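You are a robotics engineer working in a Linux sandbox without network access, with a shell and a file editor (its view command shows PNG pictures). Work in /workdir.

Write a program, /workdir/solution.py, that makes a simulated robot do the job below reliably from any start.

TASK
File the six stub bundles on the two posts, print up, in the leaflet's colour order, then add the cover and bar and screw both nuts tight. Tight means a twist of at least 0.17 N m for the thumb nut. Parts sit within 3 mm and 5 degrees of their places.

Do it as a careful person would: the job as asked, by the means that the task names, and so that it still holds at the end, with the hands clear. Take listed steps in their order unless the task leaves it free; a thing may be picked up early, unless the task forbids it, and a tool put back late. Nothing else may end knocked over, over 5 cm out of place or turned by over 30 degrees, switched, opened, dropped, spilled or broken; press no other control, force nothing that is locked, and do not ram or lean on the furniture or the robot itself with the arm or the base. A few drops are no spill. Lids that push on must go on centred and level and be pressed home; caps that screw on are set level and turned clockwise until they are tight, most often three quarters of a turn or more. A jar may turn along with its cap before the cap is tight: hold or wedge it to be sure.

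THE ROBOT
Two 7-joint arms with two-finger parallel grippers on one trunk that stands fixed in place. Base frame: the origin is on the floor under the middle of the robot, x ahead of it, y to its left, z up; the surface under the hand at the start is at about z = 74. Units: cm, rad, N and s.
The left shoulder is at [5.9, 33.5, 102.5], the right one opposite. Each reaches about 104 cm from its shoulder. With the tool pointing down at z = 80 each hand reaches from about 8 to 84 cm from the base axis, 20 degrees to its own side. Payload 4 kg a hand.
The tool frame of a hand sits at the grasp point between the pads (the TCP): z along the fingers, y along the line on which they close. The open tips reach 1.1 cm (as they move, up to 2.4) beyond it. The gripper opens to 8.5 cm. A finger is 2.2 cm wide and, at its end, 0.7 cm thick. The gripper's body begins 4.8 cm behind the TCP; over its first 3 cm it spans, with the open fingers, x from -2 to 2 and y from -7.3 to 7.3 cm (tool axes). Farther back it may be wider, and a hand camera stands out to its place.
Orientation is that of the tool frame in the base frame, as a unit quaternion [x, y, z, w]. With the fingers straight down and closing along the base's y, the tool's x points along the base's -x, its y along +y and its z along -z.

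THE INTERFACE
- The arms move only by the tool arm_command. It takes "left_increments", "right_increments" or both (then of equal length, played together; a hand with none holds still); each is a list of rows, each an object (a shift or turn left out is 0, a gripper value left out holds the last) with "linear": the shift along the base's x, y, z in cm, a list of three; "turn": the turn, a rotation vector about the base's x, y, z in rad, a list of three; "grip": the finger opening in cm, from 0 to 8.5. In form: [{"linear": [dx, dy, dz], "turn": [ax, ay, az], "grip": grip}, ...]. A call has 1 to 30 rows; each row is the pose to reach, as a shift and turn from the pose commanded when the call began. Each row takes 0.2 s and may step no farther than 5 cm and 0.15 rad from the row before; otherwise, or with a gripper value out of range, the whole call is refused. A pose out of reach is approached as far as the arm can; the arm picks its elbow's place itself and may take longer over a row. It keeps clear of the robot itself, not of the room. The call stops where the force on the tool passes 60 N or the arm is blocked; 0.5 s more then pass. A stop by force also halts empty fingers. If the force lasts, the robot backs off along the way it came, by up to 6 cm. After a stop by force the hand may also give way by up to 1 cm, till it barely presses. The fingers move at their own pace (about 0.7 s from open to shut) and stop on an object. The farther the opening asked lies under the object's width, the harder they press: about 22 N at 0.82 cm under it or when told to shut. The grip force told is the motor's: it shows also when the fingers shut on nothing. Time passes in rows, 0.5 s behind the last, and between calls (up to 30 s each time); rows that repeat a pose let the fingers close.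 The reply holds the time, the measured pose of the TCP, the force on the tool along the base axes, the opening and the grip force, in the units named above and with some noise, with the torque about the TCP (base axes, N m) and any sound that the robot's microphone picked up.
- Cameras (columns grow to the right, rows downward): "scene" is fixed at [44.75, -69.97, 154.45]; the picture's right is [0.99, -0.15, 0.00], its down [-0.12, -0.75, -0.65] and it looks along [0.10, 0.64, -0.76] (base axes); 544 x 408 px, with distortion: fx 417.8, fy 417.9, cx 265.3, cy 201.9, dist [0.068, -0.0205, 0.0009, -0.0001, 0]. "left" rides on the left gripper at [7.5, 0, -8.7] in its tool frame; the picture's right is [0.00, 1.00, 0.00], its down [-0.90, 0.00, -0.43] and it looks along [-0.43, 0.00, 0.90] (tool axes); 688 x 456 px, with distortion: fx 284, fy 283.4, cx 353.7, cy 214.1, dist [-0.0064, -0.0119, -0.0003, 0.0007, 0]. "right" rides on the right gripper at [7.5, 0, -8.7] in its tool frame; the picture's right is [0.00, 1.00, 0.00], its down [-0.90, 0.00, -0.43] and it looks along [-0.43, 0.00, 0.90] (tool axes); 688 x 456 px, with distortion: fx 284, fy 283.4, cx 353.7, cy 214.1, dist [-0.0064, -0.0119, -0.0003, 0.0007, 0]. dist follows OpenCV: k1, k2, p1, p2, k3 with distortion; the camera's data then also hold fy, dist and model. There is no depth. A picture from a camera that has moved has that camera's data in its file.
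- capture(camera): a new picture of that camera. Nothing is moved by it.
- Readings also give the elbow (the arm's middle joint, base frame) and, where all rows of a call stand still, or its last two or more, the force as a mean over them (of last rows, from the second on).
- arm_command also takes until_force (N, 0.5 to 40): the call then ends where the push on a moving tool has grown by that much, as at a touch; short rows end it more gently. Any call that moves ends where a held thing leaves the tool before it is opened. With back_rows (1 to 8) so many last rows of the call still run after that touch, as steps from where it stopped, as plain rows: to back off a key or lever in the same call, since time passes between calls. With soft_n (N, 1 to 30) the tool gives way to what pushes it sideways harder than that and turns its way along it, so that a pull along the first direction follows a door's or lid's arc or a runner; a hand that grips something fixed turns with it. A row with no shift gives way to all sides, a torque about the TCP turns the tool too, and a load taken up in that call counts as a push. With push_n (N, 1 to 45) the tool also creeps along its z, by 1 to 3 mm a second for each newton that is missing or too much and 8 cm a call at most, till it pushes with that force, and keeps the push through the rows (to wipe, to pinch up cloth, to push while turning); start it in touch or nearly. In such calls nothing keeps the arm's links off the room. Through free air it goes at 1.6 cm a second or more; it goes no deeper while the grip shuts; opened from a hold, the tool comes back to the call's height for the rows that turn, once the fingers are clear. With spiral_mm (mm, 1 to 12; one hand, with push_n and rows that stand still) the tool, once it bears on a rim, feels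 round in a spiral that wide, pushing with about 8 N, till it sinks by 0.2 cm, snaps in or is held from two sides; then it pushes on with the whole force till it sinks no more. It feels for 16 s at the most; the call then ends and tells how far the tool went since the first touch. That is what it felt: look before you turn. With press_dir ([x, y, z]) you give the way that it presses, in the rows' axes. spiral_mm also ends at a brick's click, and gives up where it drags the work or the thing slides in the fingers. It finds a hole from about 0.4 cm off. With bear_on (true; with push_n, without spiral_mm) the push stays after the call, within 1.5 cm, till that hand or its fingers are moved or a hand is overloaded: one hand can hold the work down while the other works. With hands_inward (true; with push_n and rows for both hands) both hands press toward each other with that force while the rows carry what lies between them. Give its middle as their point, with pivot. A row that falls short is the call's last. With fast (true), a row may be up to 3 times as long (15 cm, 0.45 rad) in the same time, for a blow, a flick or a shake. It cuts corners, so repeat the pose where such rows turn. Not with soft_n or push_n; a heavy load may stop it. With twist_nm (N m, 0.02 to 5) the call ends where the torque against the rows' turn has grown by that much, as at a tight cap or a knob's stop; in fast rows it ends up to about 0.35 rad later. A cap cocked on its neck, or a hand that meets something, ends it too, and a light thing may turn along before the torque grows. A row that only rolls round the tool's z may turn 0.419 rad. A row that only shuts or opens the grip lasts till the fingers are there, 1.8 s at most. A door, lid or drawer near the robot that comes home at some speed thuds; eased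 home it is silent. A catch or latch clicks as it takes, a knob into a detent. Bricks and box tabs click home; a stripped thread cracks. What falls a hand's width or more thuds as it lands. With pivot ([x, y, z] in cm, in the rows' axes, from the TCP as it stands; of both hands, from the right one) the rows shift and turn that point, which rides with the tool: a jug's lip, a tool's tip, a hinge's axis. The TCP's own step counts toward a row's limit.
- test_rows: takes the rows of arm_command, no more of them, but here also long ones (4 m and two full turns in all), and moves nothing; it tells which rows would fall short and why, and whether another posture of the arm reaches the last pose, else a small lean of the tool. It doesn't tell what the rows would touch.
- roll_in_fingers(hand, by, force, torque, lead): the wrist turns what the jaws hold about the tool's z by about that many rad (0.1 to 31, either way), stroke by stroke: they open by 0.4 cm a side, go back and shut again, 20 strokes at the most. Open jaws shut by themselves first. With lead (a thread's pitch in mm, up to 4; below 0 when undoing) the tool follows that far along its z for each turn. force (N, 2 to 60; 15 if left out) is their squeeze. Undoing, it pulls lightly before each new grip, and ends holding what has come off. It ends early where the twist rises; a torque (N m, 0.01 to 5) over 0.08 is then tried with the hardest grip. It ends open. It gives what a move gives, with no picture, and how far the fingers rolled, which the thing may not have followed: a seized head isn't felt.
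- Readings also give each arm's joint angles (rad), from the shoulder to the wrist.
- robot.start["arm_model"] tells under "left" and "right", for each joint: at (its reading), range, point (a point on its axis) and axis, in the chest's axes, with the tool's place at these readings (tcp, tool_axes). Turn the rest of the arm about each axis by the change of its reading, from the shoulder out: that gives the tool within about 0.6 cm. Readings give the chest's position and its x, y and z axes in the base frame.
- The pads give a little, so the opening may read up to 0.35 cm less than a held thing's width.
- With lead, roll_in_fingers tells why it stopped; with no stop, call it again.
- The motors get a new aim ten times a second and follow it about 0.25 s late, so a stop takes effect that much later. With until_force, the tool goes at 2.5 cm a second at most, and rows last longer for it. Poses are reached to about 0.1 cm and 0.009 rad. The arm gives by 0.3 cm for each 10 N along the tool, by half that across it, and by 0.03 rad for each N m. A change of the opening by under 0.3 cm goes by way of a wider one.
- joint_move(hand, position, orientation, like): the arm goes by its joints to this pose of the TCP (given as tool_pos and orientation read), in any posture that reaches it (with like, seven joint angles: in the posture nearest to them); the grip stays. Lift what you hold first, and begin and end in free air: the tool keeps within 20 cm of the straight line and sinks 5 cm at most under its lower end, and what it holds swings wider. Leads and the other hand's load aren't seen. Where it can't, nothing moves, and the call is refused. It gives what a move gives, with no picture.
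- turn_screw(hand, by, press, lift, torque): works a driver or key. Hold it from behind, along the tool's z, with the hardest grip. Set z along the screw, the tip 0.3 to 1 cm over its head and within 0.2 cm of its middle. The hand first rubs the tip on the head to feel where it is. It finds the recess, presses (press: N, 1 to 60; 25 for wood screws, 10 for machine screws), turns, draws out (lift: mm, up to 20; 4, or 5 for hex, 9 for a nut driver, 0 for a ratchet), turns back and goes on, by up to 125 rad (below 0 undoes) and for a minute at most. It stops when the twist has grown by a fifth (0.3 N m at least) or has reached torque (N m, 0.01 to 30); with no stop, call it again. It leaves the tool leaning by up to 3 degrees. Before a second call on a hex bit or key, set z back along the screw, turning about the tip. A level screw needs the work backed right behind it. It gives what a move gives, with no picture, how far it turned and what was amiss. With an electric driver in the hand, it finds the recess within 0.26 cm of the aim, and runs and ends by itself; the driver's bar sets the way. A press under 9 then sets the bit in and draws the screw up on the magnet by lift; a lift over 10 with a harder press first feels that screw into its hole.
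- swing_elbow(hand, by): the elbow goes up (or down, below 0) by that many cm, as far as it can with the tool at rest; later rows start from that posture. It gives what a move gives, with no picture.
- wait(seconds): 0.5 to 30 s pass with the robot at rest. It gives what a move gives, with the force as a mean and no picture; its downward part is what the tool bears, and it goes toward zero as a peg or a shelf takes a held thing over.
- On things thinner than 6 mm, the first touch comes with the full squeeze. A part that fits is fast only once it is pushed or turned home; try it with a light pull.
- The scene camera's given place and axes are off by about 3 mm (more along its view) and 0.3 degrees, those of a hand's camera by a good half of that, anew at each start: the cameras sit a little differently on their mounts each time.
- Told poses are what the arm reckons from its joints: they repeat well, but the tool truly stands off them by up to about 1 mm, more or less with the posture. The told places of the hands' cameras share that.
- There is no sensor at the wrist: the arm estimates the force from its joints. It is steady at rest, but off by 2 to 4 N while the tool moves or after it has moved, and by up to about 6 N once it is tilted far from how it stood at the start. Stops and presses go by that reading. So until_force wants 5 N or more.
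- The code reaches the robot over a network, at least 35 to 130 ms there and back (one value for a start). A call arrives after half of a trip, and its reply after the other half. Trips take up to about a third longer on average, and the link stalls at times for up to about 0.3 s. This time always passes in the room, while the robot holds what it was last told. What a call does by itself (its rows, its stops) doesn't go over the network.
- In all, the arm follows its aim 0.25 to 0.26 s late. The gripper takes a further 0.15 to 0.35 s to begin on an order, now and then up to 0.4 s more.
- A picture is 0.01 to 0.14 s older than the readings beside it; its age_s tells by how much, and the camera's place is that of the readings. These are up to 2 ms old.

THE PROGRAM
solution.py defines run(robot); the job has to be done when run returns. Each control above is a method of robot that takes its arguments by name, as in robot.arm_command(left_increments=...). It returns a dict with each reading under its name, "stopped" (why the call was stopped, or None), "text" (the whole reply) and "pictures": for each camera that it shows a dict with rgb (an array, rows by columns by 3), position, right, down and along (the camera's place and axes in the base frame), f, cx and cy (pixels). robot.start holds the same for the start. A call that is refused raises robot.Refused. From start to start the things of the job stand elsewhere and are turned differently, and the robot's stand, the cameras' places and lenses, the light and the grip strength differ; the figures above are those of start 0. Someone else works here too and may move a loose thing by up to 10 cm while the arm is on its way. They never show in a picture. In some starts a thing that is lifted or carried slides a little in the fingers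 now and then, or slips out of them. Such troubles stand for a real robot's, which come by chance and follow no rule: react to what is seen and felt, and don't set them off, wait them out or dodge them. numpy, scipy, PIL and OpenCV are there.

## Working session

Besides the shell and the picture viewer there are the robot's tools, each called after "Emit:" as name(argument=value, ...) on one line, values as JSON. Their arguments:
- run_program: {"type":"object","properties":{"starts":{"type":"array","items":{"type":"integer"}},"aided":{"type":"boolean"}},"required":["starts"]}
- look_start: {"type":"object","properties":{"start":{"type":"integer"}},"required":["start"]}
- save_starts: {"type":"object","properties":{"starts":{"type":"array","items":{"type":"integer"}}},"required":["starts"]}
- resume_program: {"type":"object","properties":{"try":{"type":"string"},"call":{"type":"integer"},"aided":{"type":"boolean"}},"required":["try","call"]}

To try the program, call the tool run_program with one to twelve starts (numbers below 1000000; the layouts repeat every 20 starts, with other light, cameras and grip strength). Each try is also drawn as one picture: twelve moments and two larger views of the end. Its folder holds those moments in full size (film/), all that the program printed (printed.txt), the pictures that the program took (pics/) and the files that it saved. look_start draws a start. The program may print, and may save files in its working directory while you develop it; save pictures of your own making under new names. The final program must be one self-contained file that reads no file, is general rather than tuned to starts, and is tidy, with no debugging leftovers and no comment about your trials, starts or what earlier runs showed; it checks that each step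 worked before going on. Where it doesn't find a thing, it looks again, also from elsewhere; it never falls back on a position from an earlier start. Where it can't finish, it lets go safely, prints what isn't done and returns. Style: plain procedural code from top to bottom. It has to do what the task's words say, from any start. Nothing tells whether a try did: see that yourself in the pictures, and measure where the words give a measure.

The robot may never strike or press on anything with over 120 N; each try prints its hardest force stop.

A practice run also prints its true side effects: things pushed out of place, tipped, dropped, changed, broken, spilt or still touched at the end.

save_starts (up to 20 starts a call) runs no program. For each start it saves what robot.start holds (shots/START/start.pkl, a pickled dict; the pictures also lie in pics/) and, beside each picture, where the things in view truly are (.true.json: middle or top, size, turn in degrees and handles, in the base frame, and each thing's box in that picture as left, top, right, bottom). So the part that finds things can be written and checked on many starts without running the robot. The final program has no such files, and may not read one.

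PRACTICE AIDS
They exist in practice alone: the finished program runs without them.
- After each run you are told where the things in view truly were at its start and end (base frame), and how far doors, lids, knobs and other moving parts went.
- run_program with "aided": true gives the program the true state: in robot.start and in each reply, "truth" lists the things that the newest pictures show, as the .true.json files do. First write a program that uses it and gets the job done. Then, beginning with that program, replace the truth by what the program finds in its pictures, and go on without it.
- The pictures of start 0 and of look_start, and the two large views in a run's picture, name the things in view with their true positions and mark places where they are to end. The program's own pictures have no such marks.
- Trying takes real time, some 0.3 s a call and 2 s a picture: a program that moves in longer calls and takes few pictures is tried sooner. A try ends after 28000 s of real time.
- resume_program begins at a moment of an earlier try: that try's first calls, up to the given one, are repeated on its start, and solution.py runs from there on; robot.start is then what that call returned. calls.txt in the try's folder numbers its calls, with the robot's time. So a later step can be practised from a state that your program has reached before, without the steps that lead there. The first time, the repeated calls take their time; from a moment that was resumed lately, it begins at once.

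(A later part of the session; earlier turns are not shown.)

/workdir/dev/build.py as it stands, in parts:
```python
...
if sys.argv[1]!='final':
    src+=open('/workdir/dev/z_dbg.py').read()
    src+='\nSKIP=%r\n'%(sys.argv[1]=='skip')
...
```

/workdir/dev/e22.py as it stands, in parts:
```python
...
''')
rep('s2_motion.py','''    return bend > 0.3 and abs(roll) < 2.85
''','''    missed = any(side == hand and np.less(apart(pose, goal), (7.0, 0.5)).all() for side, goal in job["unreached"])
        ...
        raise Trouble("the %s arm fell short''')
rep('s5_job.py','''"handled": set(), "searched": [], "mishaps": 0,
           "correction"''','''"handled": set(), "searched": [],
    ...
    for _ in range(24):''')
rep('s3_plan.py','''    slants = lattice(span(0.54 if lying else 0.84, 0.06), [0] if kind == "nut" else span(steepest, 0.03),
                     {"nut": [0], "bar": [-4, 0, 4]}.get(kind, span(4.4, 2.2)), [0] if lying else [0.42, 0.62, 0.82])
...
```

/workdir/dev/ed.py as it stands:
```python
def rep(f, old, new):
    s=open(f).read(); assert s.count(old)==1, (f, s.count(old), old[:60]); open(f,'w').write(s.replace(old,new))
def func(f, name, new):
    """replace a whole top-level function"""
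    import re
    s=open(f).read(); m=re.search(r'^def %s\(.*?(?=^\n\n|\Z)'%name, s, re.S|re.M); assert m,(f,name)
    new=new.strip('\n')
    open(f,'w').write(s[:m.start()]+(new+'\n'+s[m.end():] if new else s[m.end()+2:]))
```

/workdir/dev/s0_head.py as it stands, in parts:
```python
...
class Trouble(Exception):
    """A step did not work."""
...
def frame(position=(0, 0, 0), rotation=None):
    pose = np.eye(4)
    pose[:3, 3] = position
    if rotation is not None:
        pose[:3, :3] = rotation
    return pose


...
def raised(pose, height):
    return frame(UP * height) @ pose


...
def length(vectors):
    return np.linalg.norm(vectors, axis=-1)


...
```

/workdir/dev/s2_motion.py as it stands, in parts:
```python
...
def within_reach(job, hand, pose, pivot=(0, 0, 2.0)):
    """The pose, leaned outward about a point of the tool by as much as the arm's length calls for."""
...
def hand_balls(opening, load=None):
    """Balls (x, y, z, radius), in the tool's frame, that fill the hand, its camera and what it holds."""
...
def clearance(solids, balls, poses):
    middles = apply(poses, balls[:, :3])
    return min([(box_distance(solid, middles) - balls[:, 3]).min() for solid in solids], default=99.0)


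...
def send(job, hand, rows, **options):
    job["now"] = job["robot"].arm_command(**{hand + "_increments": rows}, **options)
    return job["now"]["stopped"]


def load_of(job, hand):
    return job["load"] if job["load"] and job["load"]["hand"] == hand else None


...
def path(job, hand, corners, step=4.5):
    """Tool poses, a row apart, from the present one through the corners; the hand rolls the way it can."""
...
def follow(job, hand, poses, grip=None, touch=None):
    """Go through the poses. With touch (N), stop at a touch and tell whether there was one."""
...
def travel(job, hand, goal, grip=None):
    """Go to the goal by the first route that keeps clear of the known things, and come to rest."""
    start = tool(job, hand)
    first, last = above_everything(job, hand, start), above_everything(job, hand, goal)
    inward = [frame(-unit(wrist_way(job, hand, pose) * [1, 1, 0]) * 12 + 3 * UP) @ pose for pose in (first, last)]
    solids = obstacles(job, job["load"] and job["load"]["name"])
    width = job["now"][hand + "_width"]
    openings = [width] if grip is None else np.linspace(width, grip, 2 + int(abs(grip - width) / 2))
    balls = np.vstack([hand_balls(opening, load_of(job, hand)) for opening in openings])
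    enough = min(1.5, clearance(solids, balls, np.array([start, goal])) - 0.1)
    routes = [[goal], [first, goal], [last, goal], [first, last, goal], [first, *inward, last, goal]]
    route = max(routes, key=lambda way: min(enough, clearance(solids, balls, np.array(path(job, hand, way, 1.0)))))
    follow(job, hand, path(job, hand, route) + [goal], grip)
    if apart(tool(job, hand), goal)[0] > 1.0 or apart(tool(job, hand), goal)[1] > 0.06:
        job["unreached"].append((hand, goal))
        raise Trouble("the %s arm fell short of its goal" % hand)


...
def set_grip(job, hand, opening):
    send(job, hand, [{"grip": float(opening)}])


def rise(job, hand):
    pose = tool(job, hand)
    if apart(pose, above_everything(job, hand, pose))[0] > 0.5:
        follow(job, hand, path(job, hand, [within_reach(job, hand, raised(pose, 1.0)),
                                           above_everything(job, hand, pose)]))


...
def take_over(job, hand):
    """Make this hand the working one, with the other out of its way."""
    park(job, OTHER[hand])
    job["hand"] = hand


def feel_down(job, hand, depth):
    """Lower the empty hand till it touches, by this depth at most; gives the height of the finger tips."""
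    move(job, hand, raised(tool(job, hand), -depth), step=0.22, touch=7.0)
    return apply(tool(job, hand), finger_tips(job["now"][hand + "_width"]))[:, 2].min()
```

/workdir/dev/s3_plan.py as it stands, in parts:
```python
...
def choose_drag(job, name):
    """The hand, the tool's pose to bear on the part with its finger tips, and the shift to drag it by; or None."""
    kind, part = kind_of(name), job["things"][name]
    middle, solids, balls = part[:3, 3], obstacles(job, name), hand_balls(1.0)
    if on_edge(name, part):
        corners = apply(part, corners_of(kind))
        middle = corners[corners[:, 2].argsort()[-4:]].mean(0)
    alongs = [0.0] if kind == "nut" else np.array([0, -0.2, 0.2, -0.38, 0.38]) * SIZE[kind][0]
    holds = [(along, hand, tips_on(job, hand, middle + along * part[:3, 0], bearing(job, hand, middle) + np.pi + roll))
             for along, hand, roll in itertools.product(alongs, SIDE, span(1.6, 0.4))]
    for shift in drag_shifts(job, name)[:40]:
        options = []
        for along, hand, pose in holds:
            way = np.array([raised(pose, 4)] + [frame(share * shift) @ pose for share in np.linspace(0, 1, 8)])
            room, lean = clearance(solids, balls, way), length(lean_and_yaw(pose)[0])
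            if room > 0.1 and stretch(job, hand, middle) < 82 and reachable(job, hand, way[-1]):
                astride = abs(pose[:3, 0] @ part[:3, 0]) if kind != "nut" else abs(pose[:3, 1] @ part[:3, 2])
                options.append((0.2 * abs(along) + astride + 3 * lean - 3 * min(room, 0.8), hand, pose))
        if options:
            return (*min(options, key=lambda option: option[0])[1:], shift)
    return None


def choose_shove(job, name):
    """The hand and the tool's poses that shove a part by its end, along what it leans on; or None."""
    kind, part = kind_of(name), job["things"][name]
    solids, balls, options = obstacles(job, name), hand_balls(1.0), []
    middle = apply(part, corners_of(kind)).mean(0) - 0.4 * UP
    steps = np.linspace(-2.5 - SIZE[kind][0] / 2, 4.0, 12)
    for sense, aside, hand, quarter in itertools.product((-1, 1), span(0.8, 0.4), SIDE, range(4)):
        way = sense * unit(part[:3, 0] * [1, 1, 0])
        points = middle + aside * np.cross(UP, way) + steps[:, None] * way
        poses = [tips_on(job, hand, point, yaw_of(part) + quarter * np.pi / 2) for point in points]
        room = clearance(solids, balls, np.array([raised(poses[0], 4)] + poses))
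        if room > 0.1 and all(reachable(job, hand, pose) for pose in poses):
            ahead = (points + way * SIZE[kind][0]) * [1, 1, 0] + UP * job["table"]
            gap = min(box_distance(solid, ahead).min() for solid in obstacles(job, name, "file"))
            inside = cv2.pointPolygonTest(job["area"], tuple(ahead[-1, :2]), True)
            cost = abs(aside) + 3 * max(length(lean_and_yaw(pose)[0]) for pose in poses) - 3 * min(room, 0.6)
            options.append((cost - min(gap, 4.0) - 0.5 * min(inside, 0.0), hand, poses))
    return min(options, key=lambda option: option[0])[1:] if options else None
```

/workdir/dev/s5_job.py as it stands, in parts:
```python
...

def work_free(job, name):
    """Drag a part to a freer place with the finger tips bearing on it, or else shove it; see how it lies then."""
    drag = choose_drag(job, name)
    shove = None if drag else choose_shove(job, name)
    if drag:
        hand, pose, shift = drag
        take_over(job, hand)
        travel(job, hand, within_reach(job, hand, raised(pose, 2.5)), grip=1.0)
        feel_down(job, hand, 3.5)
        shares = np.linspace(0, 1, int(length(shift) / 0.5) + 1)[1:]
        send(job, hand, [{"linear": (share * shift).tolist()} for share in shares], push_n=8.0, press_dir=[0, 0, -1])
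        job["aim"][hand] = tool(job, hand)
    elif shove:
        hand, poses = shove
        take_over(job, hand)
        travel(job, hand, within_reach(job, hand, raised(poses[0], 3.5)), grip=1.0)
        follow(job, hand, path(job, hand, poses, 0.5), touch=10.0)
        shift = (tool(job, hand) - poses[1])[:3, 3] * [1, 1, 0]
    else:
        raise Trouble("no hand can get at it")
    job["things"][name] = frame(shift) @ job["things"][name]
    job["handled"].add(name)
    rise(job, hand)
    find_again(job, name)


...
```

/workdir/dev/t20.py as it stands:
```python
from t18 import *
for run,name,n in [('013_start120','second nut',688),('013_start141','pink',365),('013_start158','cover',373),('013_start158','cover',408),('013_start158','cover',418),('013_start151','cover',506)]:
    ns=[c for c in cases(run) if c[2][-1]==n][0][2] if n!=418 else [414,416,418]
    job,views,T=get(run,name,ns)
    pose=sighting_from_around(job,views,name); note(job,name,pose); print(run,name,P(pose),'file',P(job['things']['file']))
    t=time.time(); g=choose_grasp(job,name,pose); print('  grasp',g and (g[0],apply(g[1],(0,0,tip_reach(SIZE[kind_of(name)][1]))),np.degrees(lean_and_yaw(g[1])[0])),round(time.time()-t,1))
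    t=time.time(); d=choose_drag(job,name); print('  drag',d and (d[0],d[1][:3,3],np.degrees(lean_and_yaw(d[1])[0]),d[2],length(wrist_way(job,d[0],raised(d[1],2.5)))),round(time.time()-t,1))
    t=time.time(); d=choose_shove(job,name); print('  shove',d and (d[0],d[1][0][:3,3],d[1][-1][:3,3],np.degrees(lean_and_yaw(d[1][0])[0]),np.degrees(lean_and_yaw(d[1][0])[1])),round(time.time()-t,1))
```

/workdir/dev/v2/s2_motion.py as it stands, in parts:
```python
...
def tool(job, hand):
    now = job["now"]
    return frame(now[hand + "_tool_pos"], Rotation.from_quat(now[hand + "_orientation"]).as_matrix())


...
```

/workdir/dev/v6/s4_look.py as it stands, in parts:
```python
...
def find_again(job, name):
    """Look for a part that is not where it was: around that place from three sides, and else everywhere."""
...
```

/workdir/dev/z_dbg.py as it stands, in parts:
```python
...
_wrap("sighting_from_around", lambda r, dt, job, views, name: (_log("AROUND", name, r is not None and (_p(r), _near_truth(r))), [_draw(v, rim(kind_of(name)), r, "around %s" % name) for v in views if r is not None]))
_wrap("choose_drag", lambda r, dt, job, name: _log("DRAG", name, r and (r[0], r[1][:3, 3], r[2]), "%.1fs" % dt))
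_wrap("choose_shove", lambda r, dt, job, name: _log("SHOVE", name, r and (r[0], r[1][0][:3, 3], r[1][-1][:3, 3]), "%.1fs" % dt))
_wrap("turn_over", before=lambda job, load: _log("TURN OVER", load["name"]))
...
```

```bash
cd /workdir/dev; grep -E "SHOVE|AROUND|work_free" ../runs/015_start158/log.txt | cut -c1-150; python - <<'E'
from ed import *
rep('s2_motion.py','''    width = job["now"][hand + "_width"]
    openings = [width] if grip is None else np.linspace(width, grip, 2 + int(abs(grip - width) / 2))
    balls = np.vstack([hand_balls(opening, load_of(job, hand)) for opening in openings])
    enough = min(1.5, clearance(solids, balls, np.array([start, goal])) - 0.1)
    routes = [[goal], [first, goal], [last, goal], [first, last, goal], [first, *inward, last, goal]]
    route = max(routes, key=lambda way: min(enough, clearance(solids, balls, np.array(path(job, hand, way, 1.0)))))
''','''    shapes = [hand_balls(opening, load_of(job, hand)) for opening in {job["now"][hand + "_width"], grip} - {None}]
    enough = [min(1.5, clearance(solids, balls, np.array([start, goal])) - 0.1) for balls in shapes]

    def room_on(way):
        poses = np.array(path(job, hand, way, 1.0))
        return np.minimum(enough, [clearance(solids, balls, poses) for balls in shapes]).sum()

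    route = max([goal], [first, goal], [last, goal], [first, last, goal], [first, *inward, last, goal], key=room_on)
''')
func('s5_job.py','work_free','''
def work_free(job, name):
    """Drag a part to a freer place with the finger tips bearing on it, or else shove it; see how it lies then."""
    drag = choose_drag(job, name)
    hand, poses = drag or choose_shove(job, name)
    take_over(job, hand)
    rise(job, hand)
    set_grip(job, hand, 1.0)
    travel(job, hand, within_reach(job, hand, raised(poses[0], 2.5)))
    shift = (poses[-1] - poses[0])[:3, 3] * [1, 1, 0]
    if drag:
        feel_down(job, hand, 3.5)
        shares = np.linspace(0, 1, int(length(shift) / 0.5) + 1)[1:]
        send(job, hand, [{"linear": (share * shift).tolist()} for share in shares], push_n=8.0, press_dir=[0, 0, -1])
        job["aim"][hand] = tool(job, hand)
    else:
        follow(job, hand, path(job, hand, poses, 0.5), touch=10.0)
    job["things"][name] = frame(shift) @ job["things"][name]
    job["handled"].add(name)
    rise(job, hand)
    find_again(job, name)
''')
rep('s3_plan.py','''"""The hand, the tool's pose to bear on the part with its finger tips, and the shift to drag it by; or None."""''','''"""The hand and the tool's poses that drag a part with the finger tips bearing on it; or None."""''')
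rep('s3_plan.py','''3 * min(room, 0.8), hand, pose))
        if options:
            return (*min(options, key=lambda option: option[0])[1:], shift)''','''3 * min(room, 0.8), hand, way[1:]))
        if options:
            return min(options, key=lambda option: option[0])[1:]''')
rep('s3_plan.py','''along what it leans on; or None."""''','''along what it leans on."""''')
rep('s3_plan.py','''0.5 * min(inside, 0.0), hand, poses))
    return min(options, key=lambda option: option[0])[1:] if options else None''','''0.5 * min(inside, 0.0), hand, poses))
    if not options:
        raise Trouble("no hand can get at it")
    return min(options, key=lambda option: option[0])[1:]''')
rep('z_dbg.py','r and (r[0], r[1][:3, 3], r[2])','r and (r[0], r[1][0][:3, 3], r[1][-1][:3, 3])')
E
sed -i "s/d and (d\[0\],d\[1\]\[:3,3\].*2.5)))),/d and (d[0],d[1][0][:3,3],d[1][-1][:3,3]),/; /choose_shove/d; /choose_grasp/d" t20.py; python t20.py; python build.py final; python lint.py | grep -v "unused local"; mkdir -p v7; cp s?_*.py v7/
```

```text
[424 735s] AROUND cover ('(57.93 -26.60 76.80 y-90.8 t64.6)', 'TRUE red fi [58.1, -26.6] top79.3 y-91.0 t63')
[424 735s] SHOVE cover ('right', array([ 57.13, -36.79,  78.73]), array([ 57.32, -22.59,  78.73])) 2.5s
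    . 425 work_free>travel r [57.11, -36.78, 82.15] w0.97 g0 F[-0.4, 2.0, 1.0] Tz0.13 q7=0.36 752.0s  
    . 426 approach>work_free r [57.19, -30.71, 78.78] w0.97 g0 F[-0.4, -0.2, 0.9] Tz0.28 q7=0.26 756.8s  
    . 427 approach>work_free r [57.34, -22.58, 78.81] w0.97 g0 F[-0.7, -1.5, 2.7] Tz0.05 q7=0.12 761.2s  
    . 428 work_free>rise r [57.35, -22.61, 86.61] w0.97 g0 F[1.0, 1.1, 0.3] Tz0.10 q7=0.06 762.5s  
[434 768s] AROUND cover ('(57.60 -13.76 75.25 y77.4 t19.8)', 'TRUE red fi [57.7, -13.7] top76.3 y-103.0 t20')
013_start120 second nut (41.94 3.97 82.62 y-100.3 t1.9) file (45.70 3.17 75.44 y-160.9 t0.0)
  drag ('left', array([41.94,  3.97, 85.01]), array([41.94, 10.97, 85.01])) 0.0
013_start141 pink (73.88 -4.72 76.99 y165.2 t64.9) file (71.94 -9.55 75.41 y168.3 t0.0)
  drag ('left', array([74.53, -6.27, 81.99]), array([74.53, -2.27, 81.99])) 0.4
013_start158 cover (60.15 -27.02 81.11 y86.2 t1.0) file (62.29 -25.62 75.43 y-90.2 t0.0)
  drag ('right', array([ 60.15, -27.02,  83.5 ]), array([ 52.15, -27.02,  83.5 ])) 0.4
013_start158 cover (60.20 -27.02 81.12 y86.2 t2.0) file (62.43 -25.58 75.43 y-90.4 t0.0)
  drag ('right', array([ 60.2 , -27.02,  83.51]), array([ 52.2 , -27.02,  83.51])) 0.4
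013_start158 cover (58.09 -26.65 77.10 y-90.3 t64.1) file (62.43 -25.58 75.43 y-90.4 t0.0)
  drag None 3.5
013_start151 cover (59.98 -14.43 76.74 y-36.8 t58.4) file (67.65 -13.87 75.50 y-32.0 t0.0)
  drag ('left', array([56.28, -9.6 , 81.52]), array([ 53.45, -12.43,  81.52])) 0.2
1807 lines
unused globals {'run'}
long lines []
```

Emit:
run_program(starts=[200,201,202,203,204,205,206,207,208,209,210,211], aided=false)

```text
start 200: the program ran to its end; ended at 1150 s after 370 calls; force stops 0; side effects: none; picture: runs/016_start200/film.png
truly, at the start (base frame, cm): two-post bill file middle [45.7, 3.1, 78.4], turned -161.0 degrees; blue stub bundle middle [71.0, -33.0, 74.4], turned 55.0 degrees; yellow stub bundle middle [62.5, 14.0, 74.4], turned -92.0 degrees; orange stub bundle middle [67.6, -3.7, 74.4], turned -120.0 degrees; green stub bundle middle [49.3, 31.9, 74.4], turned -165.0 degrees; pink stub bundle middle [45.5, 17.7, 74.4], turned 13.0 degrees; purple stub bundle middle [46.7, -33.9, 74.4], turned 32.0 degrees; red file cover middle [77.8, 19.4, 75.3], turned -117.0 degrees; clamp bar middle [84.1, 16.1, 75.4], turned -117.0 degrees; thumb nut middle [76.9, 5.0, 74.7], turned -15.0 degrees; thumb nut middle [55.8, -9.2, 74.7], turned 117.0 degrees; cover rest middle [80.2, 18.1, 74.6], turned -117.0 degrees
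truly, at the end (base frame, cm): two-post bill file middle [45.7, 3.1, 78.4], turned -161.0 degrees; blue stub bundle middle [45.7, 3.0, 75.8], turned -161.0 degrees; yellow stub bundle middle [45.7, 3.2, 76.7], turned -161.0 degrees; orange stub bundle middle [45.6, 3.1, 77.6], turned -161.0 degrees; green stub bundle middle [45.6, 3.0, 78.5], turned -161.0 degrees; pink stub bundle middle [45.6, 3.1, 79.4], turned -161.0 degrees; purple stub bundle middle [45.7, 3.1, 80.3], turned -161.0 degrees; red file cover middle [45.6, 3.0, 80.9], turned -161.0 degrees; clamp bar middle [46.2, 1.6, 81.3], turned -161.0 degrees; thumb nut middle [42.9, 0.4, 82.2], turned 178.0 degrees; thumb nut middle [49.5, 2.7, 82.2], turned -7.0 degrees
cover: the fingers did not close on it
Filed blue, yellow, orange, green, pink, purple, the cover and the bar; both nuts are tight.

start 201: the program ran to its end; ended at 1074 s after 409 calls; force stops 0; side effects: none; picture: runs/016_start201/film.png
truly, at the start (base frame, cm): two-post bill file middle [72.0, -9.6, 78.4], turned 168.0 degrees; blue stub bundle middle [34.5, -34.0, 74.4], turned 37.0 degrees; yellow stub bundle middle [56.9, 11.9, 74.4], turned -86.0 degrees; orange stub bundle middle [68.5, -23.9, 74.4], turned -33.0 degrees; green stub bundle middle [59.9, 32.3, 74.4], turned -66.0 degrees; pink stub bundle middle [43.4, 12.4, 74.4], turned -75.0 degrees; purple stub bundle middle [46.0, -9.2, 74.4], turned -161.0 degrees; red file cover middle [71.6, 15.8, 75.3], turned -96.0 degrees; clamp bar middle [78.6, 15.0, 75.4], turned -96.0 degrees; thumb nut middle [57.8, -39.6, 74.7], turned 72.0 degrees; thumb nut middle [69.6, -37.8, 74.7], turned -121.0 degrees
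truly, at the end (base frame, cm): two-post bill file middle [72.0, -9.6, 78.4], turned 168.0 degrees; blue stub bundle middle [72.0, -9.6, 75.8], turned 168.0 degrees; yellow stub bundle middle [72.1, -9.6, 76.7], turned 168.0 degrees; orange stub bundle middle [72.0, -9.6, 77.6], turned 168.0 degrees; green stub bundle middle [72.0, -9.6, 78.5], turned 168.0 degrees; pink stub bundle middle [72.0, -9.6, 79.4], turned 169.0 degrees; purple stub bundle middle [71.9, -9.7, 80.3], turned 168.0 degrees; red file cover middle [72.0, -9.6, 80.9], turned 168.0 degrees; clamp bar middle [71.7, -11.2, 81.3], turned 168.0 degrees; thumb nut middle [68.2, -10.5, 82.2], turned -82.0 degrees; thumb nut middle [75.1, -11.9, 82.2], turned -109.0 degrees
blue: it left the fingers
purple: it left the fingers
cover: the fingers did not close on it
Filed blue, yellow, orange, green, pink, purple, the cover and the bar; both nuts are tight.

start 202: the program ran to its end; ended at 1035 s after 372 calls; force stops 0; side effects: none; picture: runs/016_start202/film.png
truly, at the start (base frame, cm): two-post bill file middle [51.3, -29.3, 78.4], turned 2.0 degrees; blue stub bundle middle [65.8, -47.3, 74.4], turned 163.0 degrees; yellow stub bundle middle [55.9, 23.3, 74.4], turned 54.0 degrees; orange stub bundle middle [76.3, -32.8, 74.4], turned 70.0 degrees; green stub bundle middle [73.4, 28.7, 74.4], turned 148.0 degrees; pink stub bundle middle [42.8, 3.3, 74.4], turned 153.0 degrees; purple stub bundle middle [70.8, -10.1, 74.4], turned -81.0 degrees; red file cover middle [79.1, 11.9, 75.3], turned -90.0 degrees; clamp bar middle [86.2, 11.9, 75.4], turned -90.0 degrees; thumb nut middle [53.6, -14.5, 74.7], turned -86.0 degrees; thumb nut middle [74.4, -21.0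, 74.7], turned -79.0 degrees; cover rest middle [81.9, 11.9, 74.6], turned -90.0 degrees
truly, at the end (base frame, cm): two-post bill file middle [51.3, -29.3, 78.4], turned 2.0 degrees; blue stub bundle middle [51.3, -29.3, 75.8], turned 2.0 degrees; yellow stub bundle middle [51.3, -29.3, 76.7], turned 2.0 degrees; orange stub bundle middle [51.3, -29.2, 77.6], turned 2.0 degrees; green stub bundle middle [51.2, -29.2, 78.5], turned 2.0 degrees; pink stub bundle middle [51.2, -29.2, 79.4], turned 2.0 degrees; purple stub bundle middle [51.2, -29.3, 80.3], turned 2.0 degrees; red file cover middle [51.2, -29.2, 80.9], turned 2.0 degrees; clamp bar middle [51.2, -27.6, 81.3], turned -178.0 degrees; thumb nut middle [54.7, -27.6, 82.2], turned 52.0 degrees; thumb nut middle [47.7, -27.8, 82.2], turned 168.0 degrees
Filed blue, yellow, orange, green, pink, purple, the cover and the bar; both nuts are tight.

start 203: the program ran to its end; ended at 914 s after 306 calls; force stops 0; side effects: none; picture: runs/016_start203/film.png
truly, at the start (base frame, cm): two-post bill file middle [41.0, 14.6, 78.4], turned -171.0 degrees; blue stub bundle middle [43.4, -36.0, 74.4], turned 14.0 degrees; yellow stub bundle middle [71.8, 33.7, 74.4], turned -170.0 degrees; orange stub bundle middle [66.8, -18.9, 74.4], turned -36.0 degrees; green stub bundle middle [54.5, 34.2, 74.4], turned -79.0 degrees; pink stub bundle middle [44.9, -4.2, 74.4], turned -11.0 degrees; purple stub bundle middle [45.8, -16.4, 74.4], turned -152.0 degrees; red file cover middle [66.2, 16.4, 75.3], turned -81.0 degrees; clamp bar middle [73.2, 17.5, 75.4], turned -81.0 degrees; thumb nut middle [58.2, 8.8, 74.7], turned -89.0 degrees; thumb nut middle [63.0, -40.7, 74.7],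 turned 135.0 degrees; cover rest middle [69.0, 16.9, 74.6], turned -81.0 degrees
truly, at the end (base frame, cm): two-post bill file middle [41.0, 14.5, 78.4], turned -171.0 degrees; blue stub bundle middle [41.0, 14.6, 75.8], turned -171.0 degrees; yellow stub bundle middle [41.1, 14.5, 76.7], turned -171.0 degrees; orange stub bundle middle [41.1, 14.5, 77.6], turned -171.0 degrees; green stub bundle middle [41.0, 14.5, 78.5], turned -171.0 degrees; pink stub bundle middle [41.0, 14.6, 79.4], turned -171.0 degrees; purple stub bundle middle [41.0, 14.5, 80.3], turned -171.0 degrees; red file cover middle [41.0, 14.6, 80.9], turned -171.0 degrees; clamp bar middle [41.3, 13.0, 81.3], turned 9.0 degrees; thumb nut middle [44.7, 13.5, 82.2], turned 154.0 degrees; thumb nut middle [37.8, 12.4, 82.2], turned 32.0 degrees
Filed blue, yellow, orange, green, pink, purple, the cover and the bar; both nuts are tight.

start 204: the program ran to its end; ended at 929 s after 328 calls; force stops 0; side effects: none; picture: runs/016_start204/film.png
truly, at the start (base frame, cm): two-post bill file middle [65.6, -13.8, 78.4], turned -11.0 degrees; blue stub bundle middle [77.5, -43.3, 74.4], turned -163.0 degrees; yellow stub bundle middle [58.4, 15.7, 74.4], turned 177.0 degrees; orange stub bundle middle [58.9, -31.5, 74.4], turned 77.0 degrees; green stub bundle middle [40.9, 22.2, 74.4], turned 60.0 degrees; pink stub bundle middle [40.1, -12.2, 74.4], turned -17.0 degrees; purple stub bundle middle [39.3, -26.4, 74.4], turned -84.0 degrees; red file cover middle [71.7, 7.0, 75.3], turned -90.0 degrees; clamp bar middle [78.8, 7.0, 75.4], turned -90.0 degrees; thumb nut middle [64.1, 0.1, 74.7], turned 118.0 degrees; thumb nut middle [78.3, -27.1, 74.7], turned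 53.0 degrees; cover rest middle [74.5, 7.0, 74.6], turned -90.0 degrees
truly, at the end (base frame, cm): two-post bill file middle [65.6, -13.7, 78.4], turned -11.0 degrees; blue stub bundle middle [65.7, -13.7, 75.8], turned -11.0 degrees; yellow stub bundle middle [65.7, -13.7, 76.7], turned -11.0 degrees; orange stub bundle middle [65.6, -13.6, 77.6], turned -11.0 degrees; green stub bundle middle [65.7, -13.6, 78.5], turned -11.0 degrees; pink stub bundle middle [65.6, -13.6, 79.4], turned -11.0 degrees; purple stub bundle middle [65.7, -13.7, 80.3], turned -11.0 degrees; red file cover middle [65.6, -13.7, 80.9], turned -11.0 degrees; clamp bar middle [66.0, -12.1, 81.3], turned 168.0 degrees; thumb nut middle [69.3, -12.8, 82.2], turned -64.0 degrees; thumb nut middle [62.5, -11.5, 82.2], turned -43.0 degrees
Filed blue, yellow, orange, green, pink, purple, the cover and the bar; both nuts are tight.

start 205: the program ran to its end; ended at 1005 s after 359 calls; force stops 0; side effects: none; picture: runs/016_start205/film.png
truly, at the start (base frame, cm): two-post bill file middle [70.2, -7.8, 78.4], turned -24.0 degrees; blue stub bundle middle [66.2, -57.9, 74.4], turned -99.0 degrees; yellow stub bundle middle [65.5, 13.2, 74.4], turned -77.0 degrees; orange stub bundle middle [66.7, -33.9, 74.4], turned -85.0 degrees; green stub bundle middle [53.3, 34.9, 74.4], turned -1.0 degrees; pink stub bundle middle [50.6, 4.6, 74.4], turned -177.0 degrees; purple stub bundle middle [46.9, -17.1, 74.4], turned -74.0 degrees; red file cover middle [75.7, 16.8, 75.3], turned -89.0 degrees; clamp bar middle [82.8, 17.0, 75.4], turned -89.0 degrees; thumb nut middle [75.6, -22.5, 74.7], turned 55.0 degrees; thumb nut middle [77.2, -33.0, 74.7], turned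 49.0 degrees
truly, at the end (base frame, cm): two-post bill file middle [70.2, -7.8, 78.4], turned -24.0 degrees; blue stub bundle middle [70.3, -7.7, 75.8], turned -24.0 degrees; yellow stub bundle middle [70.3, -7.8, 76.7], turned -24.0 degrees; orange stub bundle middle [70.3, -7.7, 77.6], turned -24.0 degrees; green stub bundle middle [70.2, -7.7, 78.5], turned -24.0 degrees; pink stub bundle middle [70.2, -7.7, 79.4], turned -24.0 degrees; purple stub bundle middle [70.2, -7.8, 80.3], turned -23.0 degrees; red file cover middle [70.2, -7.8, 80.9], turned -23.0 degrees; clamp bar middle [70.8, -6.3, 81.3], turned 157.0 degrees; thumb nut middle [67.7, -4.9, 82.2], turned -56.0 degrees; thumb nut middle [74.1, -7.7, 82.2], turned -116.0 degrees
Filed blue, yellow, orange, green, pink, purple, the cover and the bar; both nuts are tight.

start 206: the program ran to its end; ended at 929 s after 326 calls; force stops 0; side effects: none; picture: runs/016_start206/film.png
truly, at the start (base frame, cm): two-post bill file middle [42.0, 16.5, 78.4], turned -158.0 degrees; blue stub bundle middle [61.3, -34.0, 74.4], turned 21.0 degrees; yellow stub bundle middle [58.1, 12.2, 74.4], turned -79.0 degrees; orange stub bundle middle [67.3, -13.4, 74.4], turned -128.0 degrees; green stub bundle middle [61.3, 33.5, 74.4], turned -106.0 degrees; pink stub bundle middle [39.2, 39.5, 74.4], turned -114.0 degrees; purple stub bundle middle [44.7, -31.3, 74.4], turned -100.0 degrees; red file cover middle [75.4, 19.1, 75.3], turned -66.0 degrees; clamp bar middle [81.8, 22.0, 75.4], turned -66.0 degrees; thumb nut middle [50.1, -9.1, 74.7], turned 74.0 degrees; thumb nut middle [44.3, -3.2, 74.7], turned 151.0 degrees
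truly, at the end (base frame, cm): two-post bill file middle [42.0, 16.4, 78.4], turned -158.0 degrees; blue stub bundle middle [42.0, 16.5, 75.8], turned -158.0 degrees; yellow stub bundle middle [42.0, 16.4, 76.7], turned -159.0 degrees; orange stub bundle middle [42.0, 16.4, 77.6], turned -159.0 degrees; green stub bundle middle [41.9, 16.4, 78.5], turned -158.0 degrees; pink stub bundle middle [41.9, 16.3, 79.4], turned -159.0 degrees; purple stub bundle middle [42.0, 16.4, 80.3], turned -158.0 degrees; red file cover middle [42.0, 16.4, 80.9], turned -158.0 degrees; clamp bar middle [42.5, 15.0, 81.3], turned 22.0 degrees; thumb nut middle [45.8, 16.2, 82.2], turned -19.0 degrees; thumb nut middle [39.3, 13.6, 82.2], turned -34.0 degrees
cover: it left the fingers
Filed blue, yellow, orange, green, pink, purple, the cover and the bar; both nuts are tight.

start 207: the program ran to its end; ended at 868 s after 301 calls; force stops 0; side effects: none; picture: runs/016_start207/film.png
truly, at the start (base frame, cm): two-post bill file middle [61.5, -5.6, 78.4], turned -81.0 degrees; blue stub bundle middle [41.0, -38.1, 74.4], turned 6.0 degrees; yellow stub bundle middle [61.2, 13.8, 74.4], turned -81.0 degrees; orange stub bundle middle [48.6, -1.9, 74.4], turned -97.0 degrees; green stub bundle middle [70.3, 39.8, 74.4], turned 52.0 degrees; pink stub bundle middle [41.2, 32.6, 74.4], turned 3.0 degrees; purple stub bundle middle [37.7, -20.5, 74.4], turned 4.0 degrees; red file cover middle [72.1, 22.1, 75.3], turned -98.0 degrees; clamp bar middle [79.1, 21.1, 75.4], turned -98.0 degrees; thumb nut middle [51.7, -22.3, 74.7], turned -142.0 degrees; thumb nut middle [61.2, -19.1, 74.7], turned -61.0 degrees; cover rest middle [74.8, 21.7, 74.6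], turned -98.0 degrees; filing leaflet middle [91.9, -12.4, 87.3], turned -79.0 degrees
truly, at the end (base frame, cm): two-post bill file middle [61.6, -5.6, 78.4], turned -82.0 degrees; blue stub bundle middle [61.6, -5.6, 75.8], turned -81.0 degrees; yellow stub bundle middle [61.6, -5.5, 76.7], turned -82.0 degrees; orange stub bundle middle [61.6, -5.5, 77.6], turned -82.0 degrees; green stub bundle middle [61.6, -5.6, 78.5], turned -82.0 degrees; pink stub bundle middle [61.6, -5.6, 79.4], turned -82.0 degrees; purple stub bundle middle [61.6, -5.6, 80.3], turned -82.0 degrees; red file cover middle [61.6, -5.5, 80.9], turned -81.0 degrees; clamp bar middle [63.2, -5.3, 81.3], turned -81.0 degrees; thumb nut middle [63.7, -8.8, 82.2], turned 39.0 degrees; thumb nut middle [62.6, -1.9, 82.2], turned -173.0 degrees
Filed blue, yellow, orange, green, pink, purple, the cover and the bar; both nuts are tight.

start 208: the program ran to its end; ended at 994 s after 362 calls; force stops 0; side effects: none; picture: runs/016_start208/film.png
truly, at the start (base frame, cm): two-post bill file middle [62.1, -12.8, 78.4], turned -105.0 degrees; blue stub bundle middle [70.4, -42.6, 74.4], turned 80.0 degrees; yellow stub bundle middle [60.8, 6.8, 74.4], turned -77.0 degrees; orange stub bundle middle [37.7, -31.8, 74.4], turned -127.0 degrees; green stub bundle middle [39.8, 15.6, 74.4], turned -84.0 degrees; pink stub bundle middle [43.6, -6.4, 74.4], turned -149.0 degrees; purple stub bundle middle [58.1, -32.2, 74.4], turned 100.0 degrees; red file cover middle [74.8, 14.7, 75.3], turned -115.0 degrees; clamp bar middle [81.2, 11.6, 75.4], turned -115.0 degrees; thumb nut middle [77.3, -9.1, 74.7], turned -84.0 degrees; thumb nut middle [78.2, -33.5,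 74.7], turned -180.0 degrees
truly, at the end (base frame, cm): two-post bill file middle [62.1, -12.8, 78.4], turned -105.0 degrees; blue stub bundle middle [62.1, -12.7, 75.8], turned -105.0 degrees; yellow stub bundle middle [62.2, -12.7, 76.7], turned -105.0 degrees; orange stub bundle middle [62.1, -12.9, 77.6], turned -105.0 degrees; green stub bundle middle [62.2, -12.8, 78.5], turned -105.0 degrees; pink stub bundle middle [62.2, -12.8, 79.4], turned -105.0 degrees; purple stub bundle middle [62.2, -12.8, 80.3], turned -105.0 degrees; red file cover middle [62.2, -12.9, 80.9], turned -105.0 degrees; clamp bar middle [63.8, -13.2, 81.3], turned -105.0 degrees; thumb nut middle [64.6, -9.9, 82.2], turned -180.0 degrees; thumb nut middle [62.8, -16.6, 82.2], turned 36.0 degrees
orange: it left the fingers
Filed blue, yellow, orange, green, pink, purple, the cover and the bar; both nuts are tight.

start 209: the program ran to its end; ended at 976 s after 359 calls; force stops 0; side effects: none; picture: runs/016_start209/film.png
truly, at the start (base frame, cm): two-post bill file middle [70.0, -12.6, 78.4], turned -80.0 degrees; blue stub bundle middle [44.6, -45.1, 74.4], turned 179.0 degrees; yellow stub bundle middle [49.8, -13.7, 74.4], turned 158.0 degrees; orange stub bundle middle [70.3, -43.5, 74.4], turned -80.0 degrees; green stub bundle middle [71.7, 31.1, 74.4], turned 144.0 degrees; pink stub bundle middle [64.8, 7.3, 74.4], turned -84.0 degrees; purple stub bundle middle [60.1, -37.2, 74.4], turned -95.0 degrees; red file cover middle [82.2, 11.1, 75.3], turned -123.0 degrees; clamp bar middle [88.1, 7.2, 75.4], turned -123.0 degrees; thumb nut middle [52.8, -28.4, 74.7], turned 33.0 degrees; thumb nut middle [56.5, -23.8, 74.7], turned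 176.0 degrees
truly, at the end (base frame, cm): two-post bill file middle [70.0, -12.6, 78.4], turned -80.0 degrees; blue stub bundle middle [70.1, -12.6, 75.8], turned -80.0 degrees; yellow stub bundle middle [70.0, -12.6, 76.7], turned -80.0 degrees; orange stub bundle middle [70.1, -12.6, 77.6], turned -80.0 degrees; green stub bundle middle [70.0, -12.6, 78.5], turned -80.0 degrees; pink stub bundle middle [69.9, -12.7, 79.4], turned -81.0 degrees; purple stub bundle middle [70.0, -12.6, 80.3], turned -80.0 degrees; red file cover middle [70.1, -12.6, 80.9], turned -80.0 degrees; clamp bar middle [71.6, -12.3, 81.3], turned -81.0 degrees; thumb nut middle [72.2, -15.8, 82.2], turned -164.0 degrees; thumb nut middle [71.0, -8.9, 82.2], turned 71.0 degrees
Filed blue, yellow, orange, green, pink, purple, the cover and the bar; both nuts are tight.

start 210: the program ran to its end; ended at 1095 s after 429 calls; force stops 0; side effects: none; picture: runs/016_start210/film.png
truly, at the start (base frame, cm): two-post bill file middle [69.8, -6.6, 78.4], turned -166.0 degrees; blue stub bundle middle [45.2, -21.8, 74.4], turned -86.0 degrees; yellow stub bundle middle [62.9, 14.8, 74.4], turned -91.0 degrees; orange stub bundle middle [75.6, -42.1, 74.4], turned -125.0 degrees; green stub bundle middle [63.1, 34.0, 74.4], turned -81.0 degrees; pink stub bundle middle [53.1, 7.7, 74.4], turned 100.0 degrees; purple stub bundle middle [62.8, -30.0, 74.4], turned -80.0 degrees; red file cover middle [71.7, 17.0, 75.3], turned -90.0 degrees; clamp bar middle [78.8, 17.0, 75.4], turned -90.0 degrees; thumb nut middle [76.9, 5.3, 74.7], turned 61.0 degrees; thumb nut middle [76.4, -24.3, 74.7], turned 97.0 degrees; cover rest middle [74.5, 17.0, 74.6], turned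 -90.0 degrees
truly, at the end (base frame, cm): two-post bill file middle [69.8, -6.6, 78.4], turned -166.0 degrees; blue stub bundle middle [69.8, -6.7, 75.8], turned -166.0 degrees; yellow stub bundle middle [69.8, -6.6, 76.7], turned -166.0 degrees; orange stub bundle middle [69.8, -6.7, 77.6], turned -166.0 degrees; green stub bundle middle [69.8, -6.7, 78.5], turned -166.0 degrees; pink stub bundle middle [69.9, -6.7, 79.4], turned -166.0 degrees; purple stub bundle middle [69.7, -6.7, 80.3], turned -165.0 degrees; red file cover middle [69.8, -6.7, 80.9], turned -165.0 degrees; clamp bar middle [70.2, -8.2, 81.3], turned -166.0 degrees; thumb nut middle [66.8, -9.0, 82.2], turned -165.0 degrees; thumb nut middle [73.6, -7.4, 82.2], turned -21.0 degrees
cover: it left the fingers
cover: it left the fingers
Filed blue, yellow, orange, green, pink, purple, the cover and the bar; both nuts are tight.

start 211: the program ran to its end; ended at 1078 s after 387 calls; force stops 0; side effects: none; picture: runs/016_start211/film.png
truly, at the start (base frame, cm): two-post bill file middle [67.6, -13.9, 78.4], turned -32.0 degrees; blue stub bundle middle [49.5, -44.6, 74.4], turned 1.0 degrees; yellow stub bundle middle [57.9, 5.5, 74.4], turned -102.0 degrees; orange stub bundle middle [46.8, -12.7, 74.4], turned 178.0 degrees; green stub bundle middle [78.2, 24.7, 74.4], turned 9.0 degrees; pink stub bundle middle [56.4, 24.2, 74.4], turned 115.0 degrees; purple stub bundle middle [42.2, -30.3, 74.4], turned -100.0 degrees; red file cover middle [73.9, 8.5, 75.3], turned -74.0 degrees; clamp bar middle [80.7, 10.5, 75.4], turned -74.0 degrees; thumb nut middle [54.3, -31.0, 74.7], turned -97.0 degrees; thumb nut middle [69.2, -31.2, 74.7], turned 143.0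 degrees
truly, at the end (base frame, cm): two-post bill file middle [67.6, -13.8, 78.4], turned -32.0 degrees; blue stub bundle middle [67.6, -13.9, 75.8], turned -32.0 degrees; yellow stub bundle middle [67.7, -13.8, 76.7], turned -32.0 degrees; orange stub bundle middle [67.6, -13.8, 77.6], turned -32.0 degrees; green stub bundle middle [67.6, -13.8, 78.5], turned -32.0 degrees; pink stub bundle middle [67.5, -13.9, 79.4], turned -33.0 degrees; purple stub bundle middle [67.6, -13.9, 80.3], turned -32.0 degrees; red file cover middle [67.6, -13.9, 80.9], turned -33.0 degrees; clamp bar middle [68.4, -12.6, 81.3], turned -32.0 degrees; thumb nut middle [65.5, -10.6, 82.2], turned 180.0 degrees; thumb nut middle [71.4, -14.4, 82.2], turned 4.0 degrees
pink: it left the fingers
pink: it left the fingers
Filed blue, yellow, orange, green, pink, purple, the cover and the bar; both nuts are tight.
```

```bash
cd /workdir; cp solution.py dev/final_016.py; ls runs/016_start210/pics | head -8; ls runs/016_start210/film; python - <<'E'
import cv2,glob,numpy as np,re
ims=[]
for s in range(200,212):
    fs=sorted(glob.glob(f'/workdir/runs/016_start{s}/pics/*.png'),key=lambda f:int(re.findall(r'(\d+)_\w+\.png',f)[0]))
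    ims.append(cv2.resize(cv2.imread(fs[-1]),None,fx=.5,fy=.5,interpolation=cv2.INTER_AREA))
cv2.imwrite('/workdir/m1.png',np.vstack([np.hstack(ims[i:i+4]) for i in (0,4,8)]))
E
```

```text
000_left.json
000_left.png
000_right.json
000_right.png
000_scene.json
000_scene.png
003_right.json
003_right.png
00_0s.png
01_50s.png
02_73s.png
03_118s.png
04_154s.png
05_219s.png
06_273s.png
07_381s.png
08_474s.png
09_748s.png
10_963s.png
11_1095s.png
```

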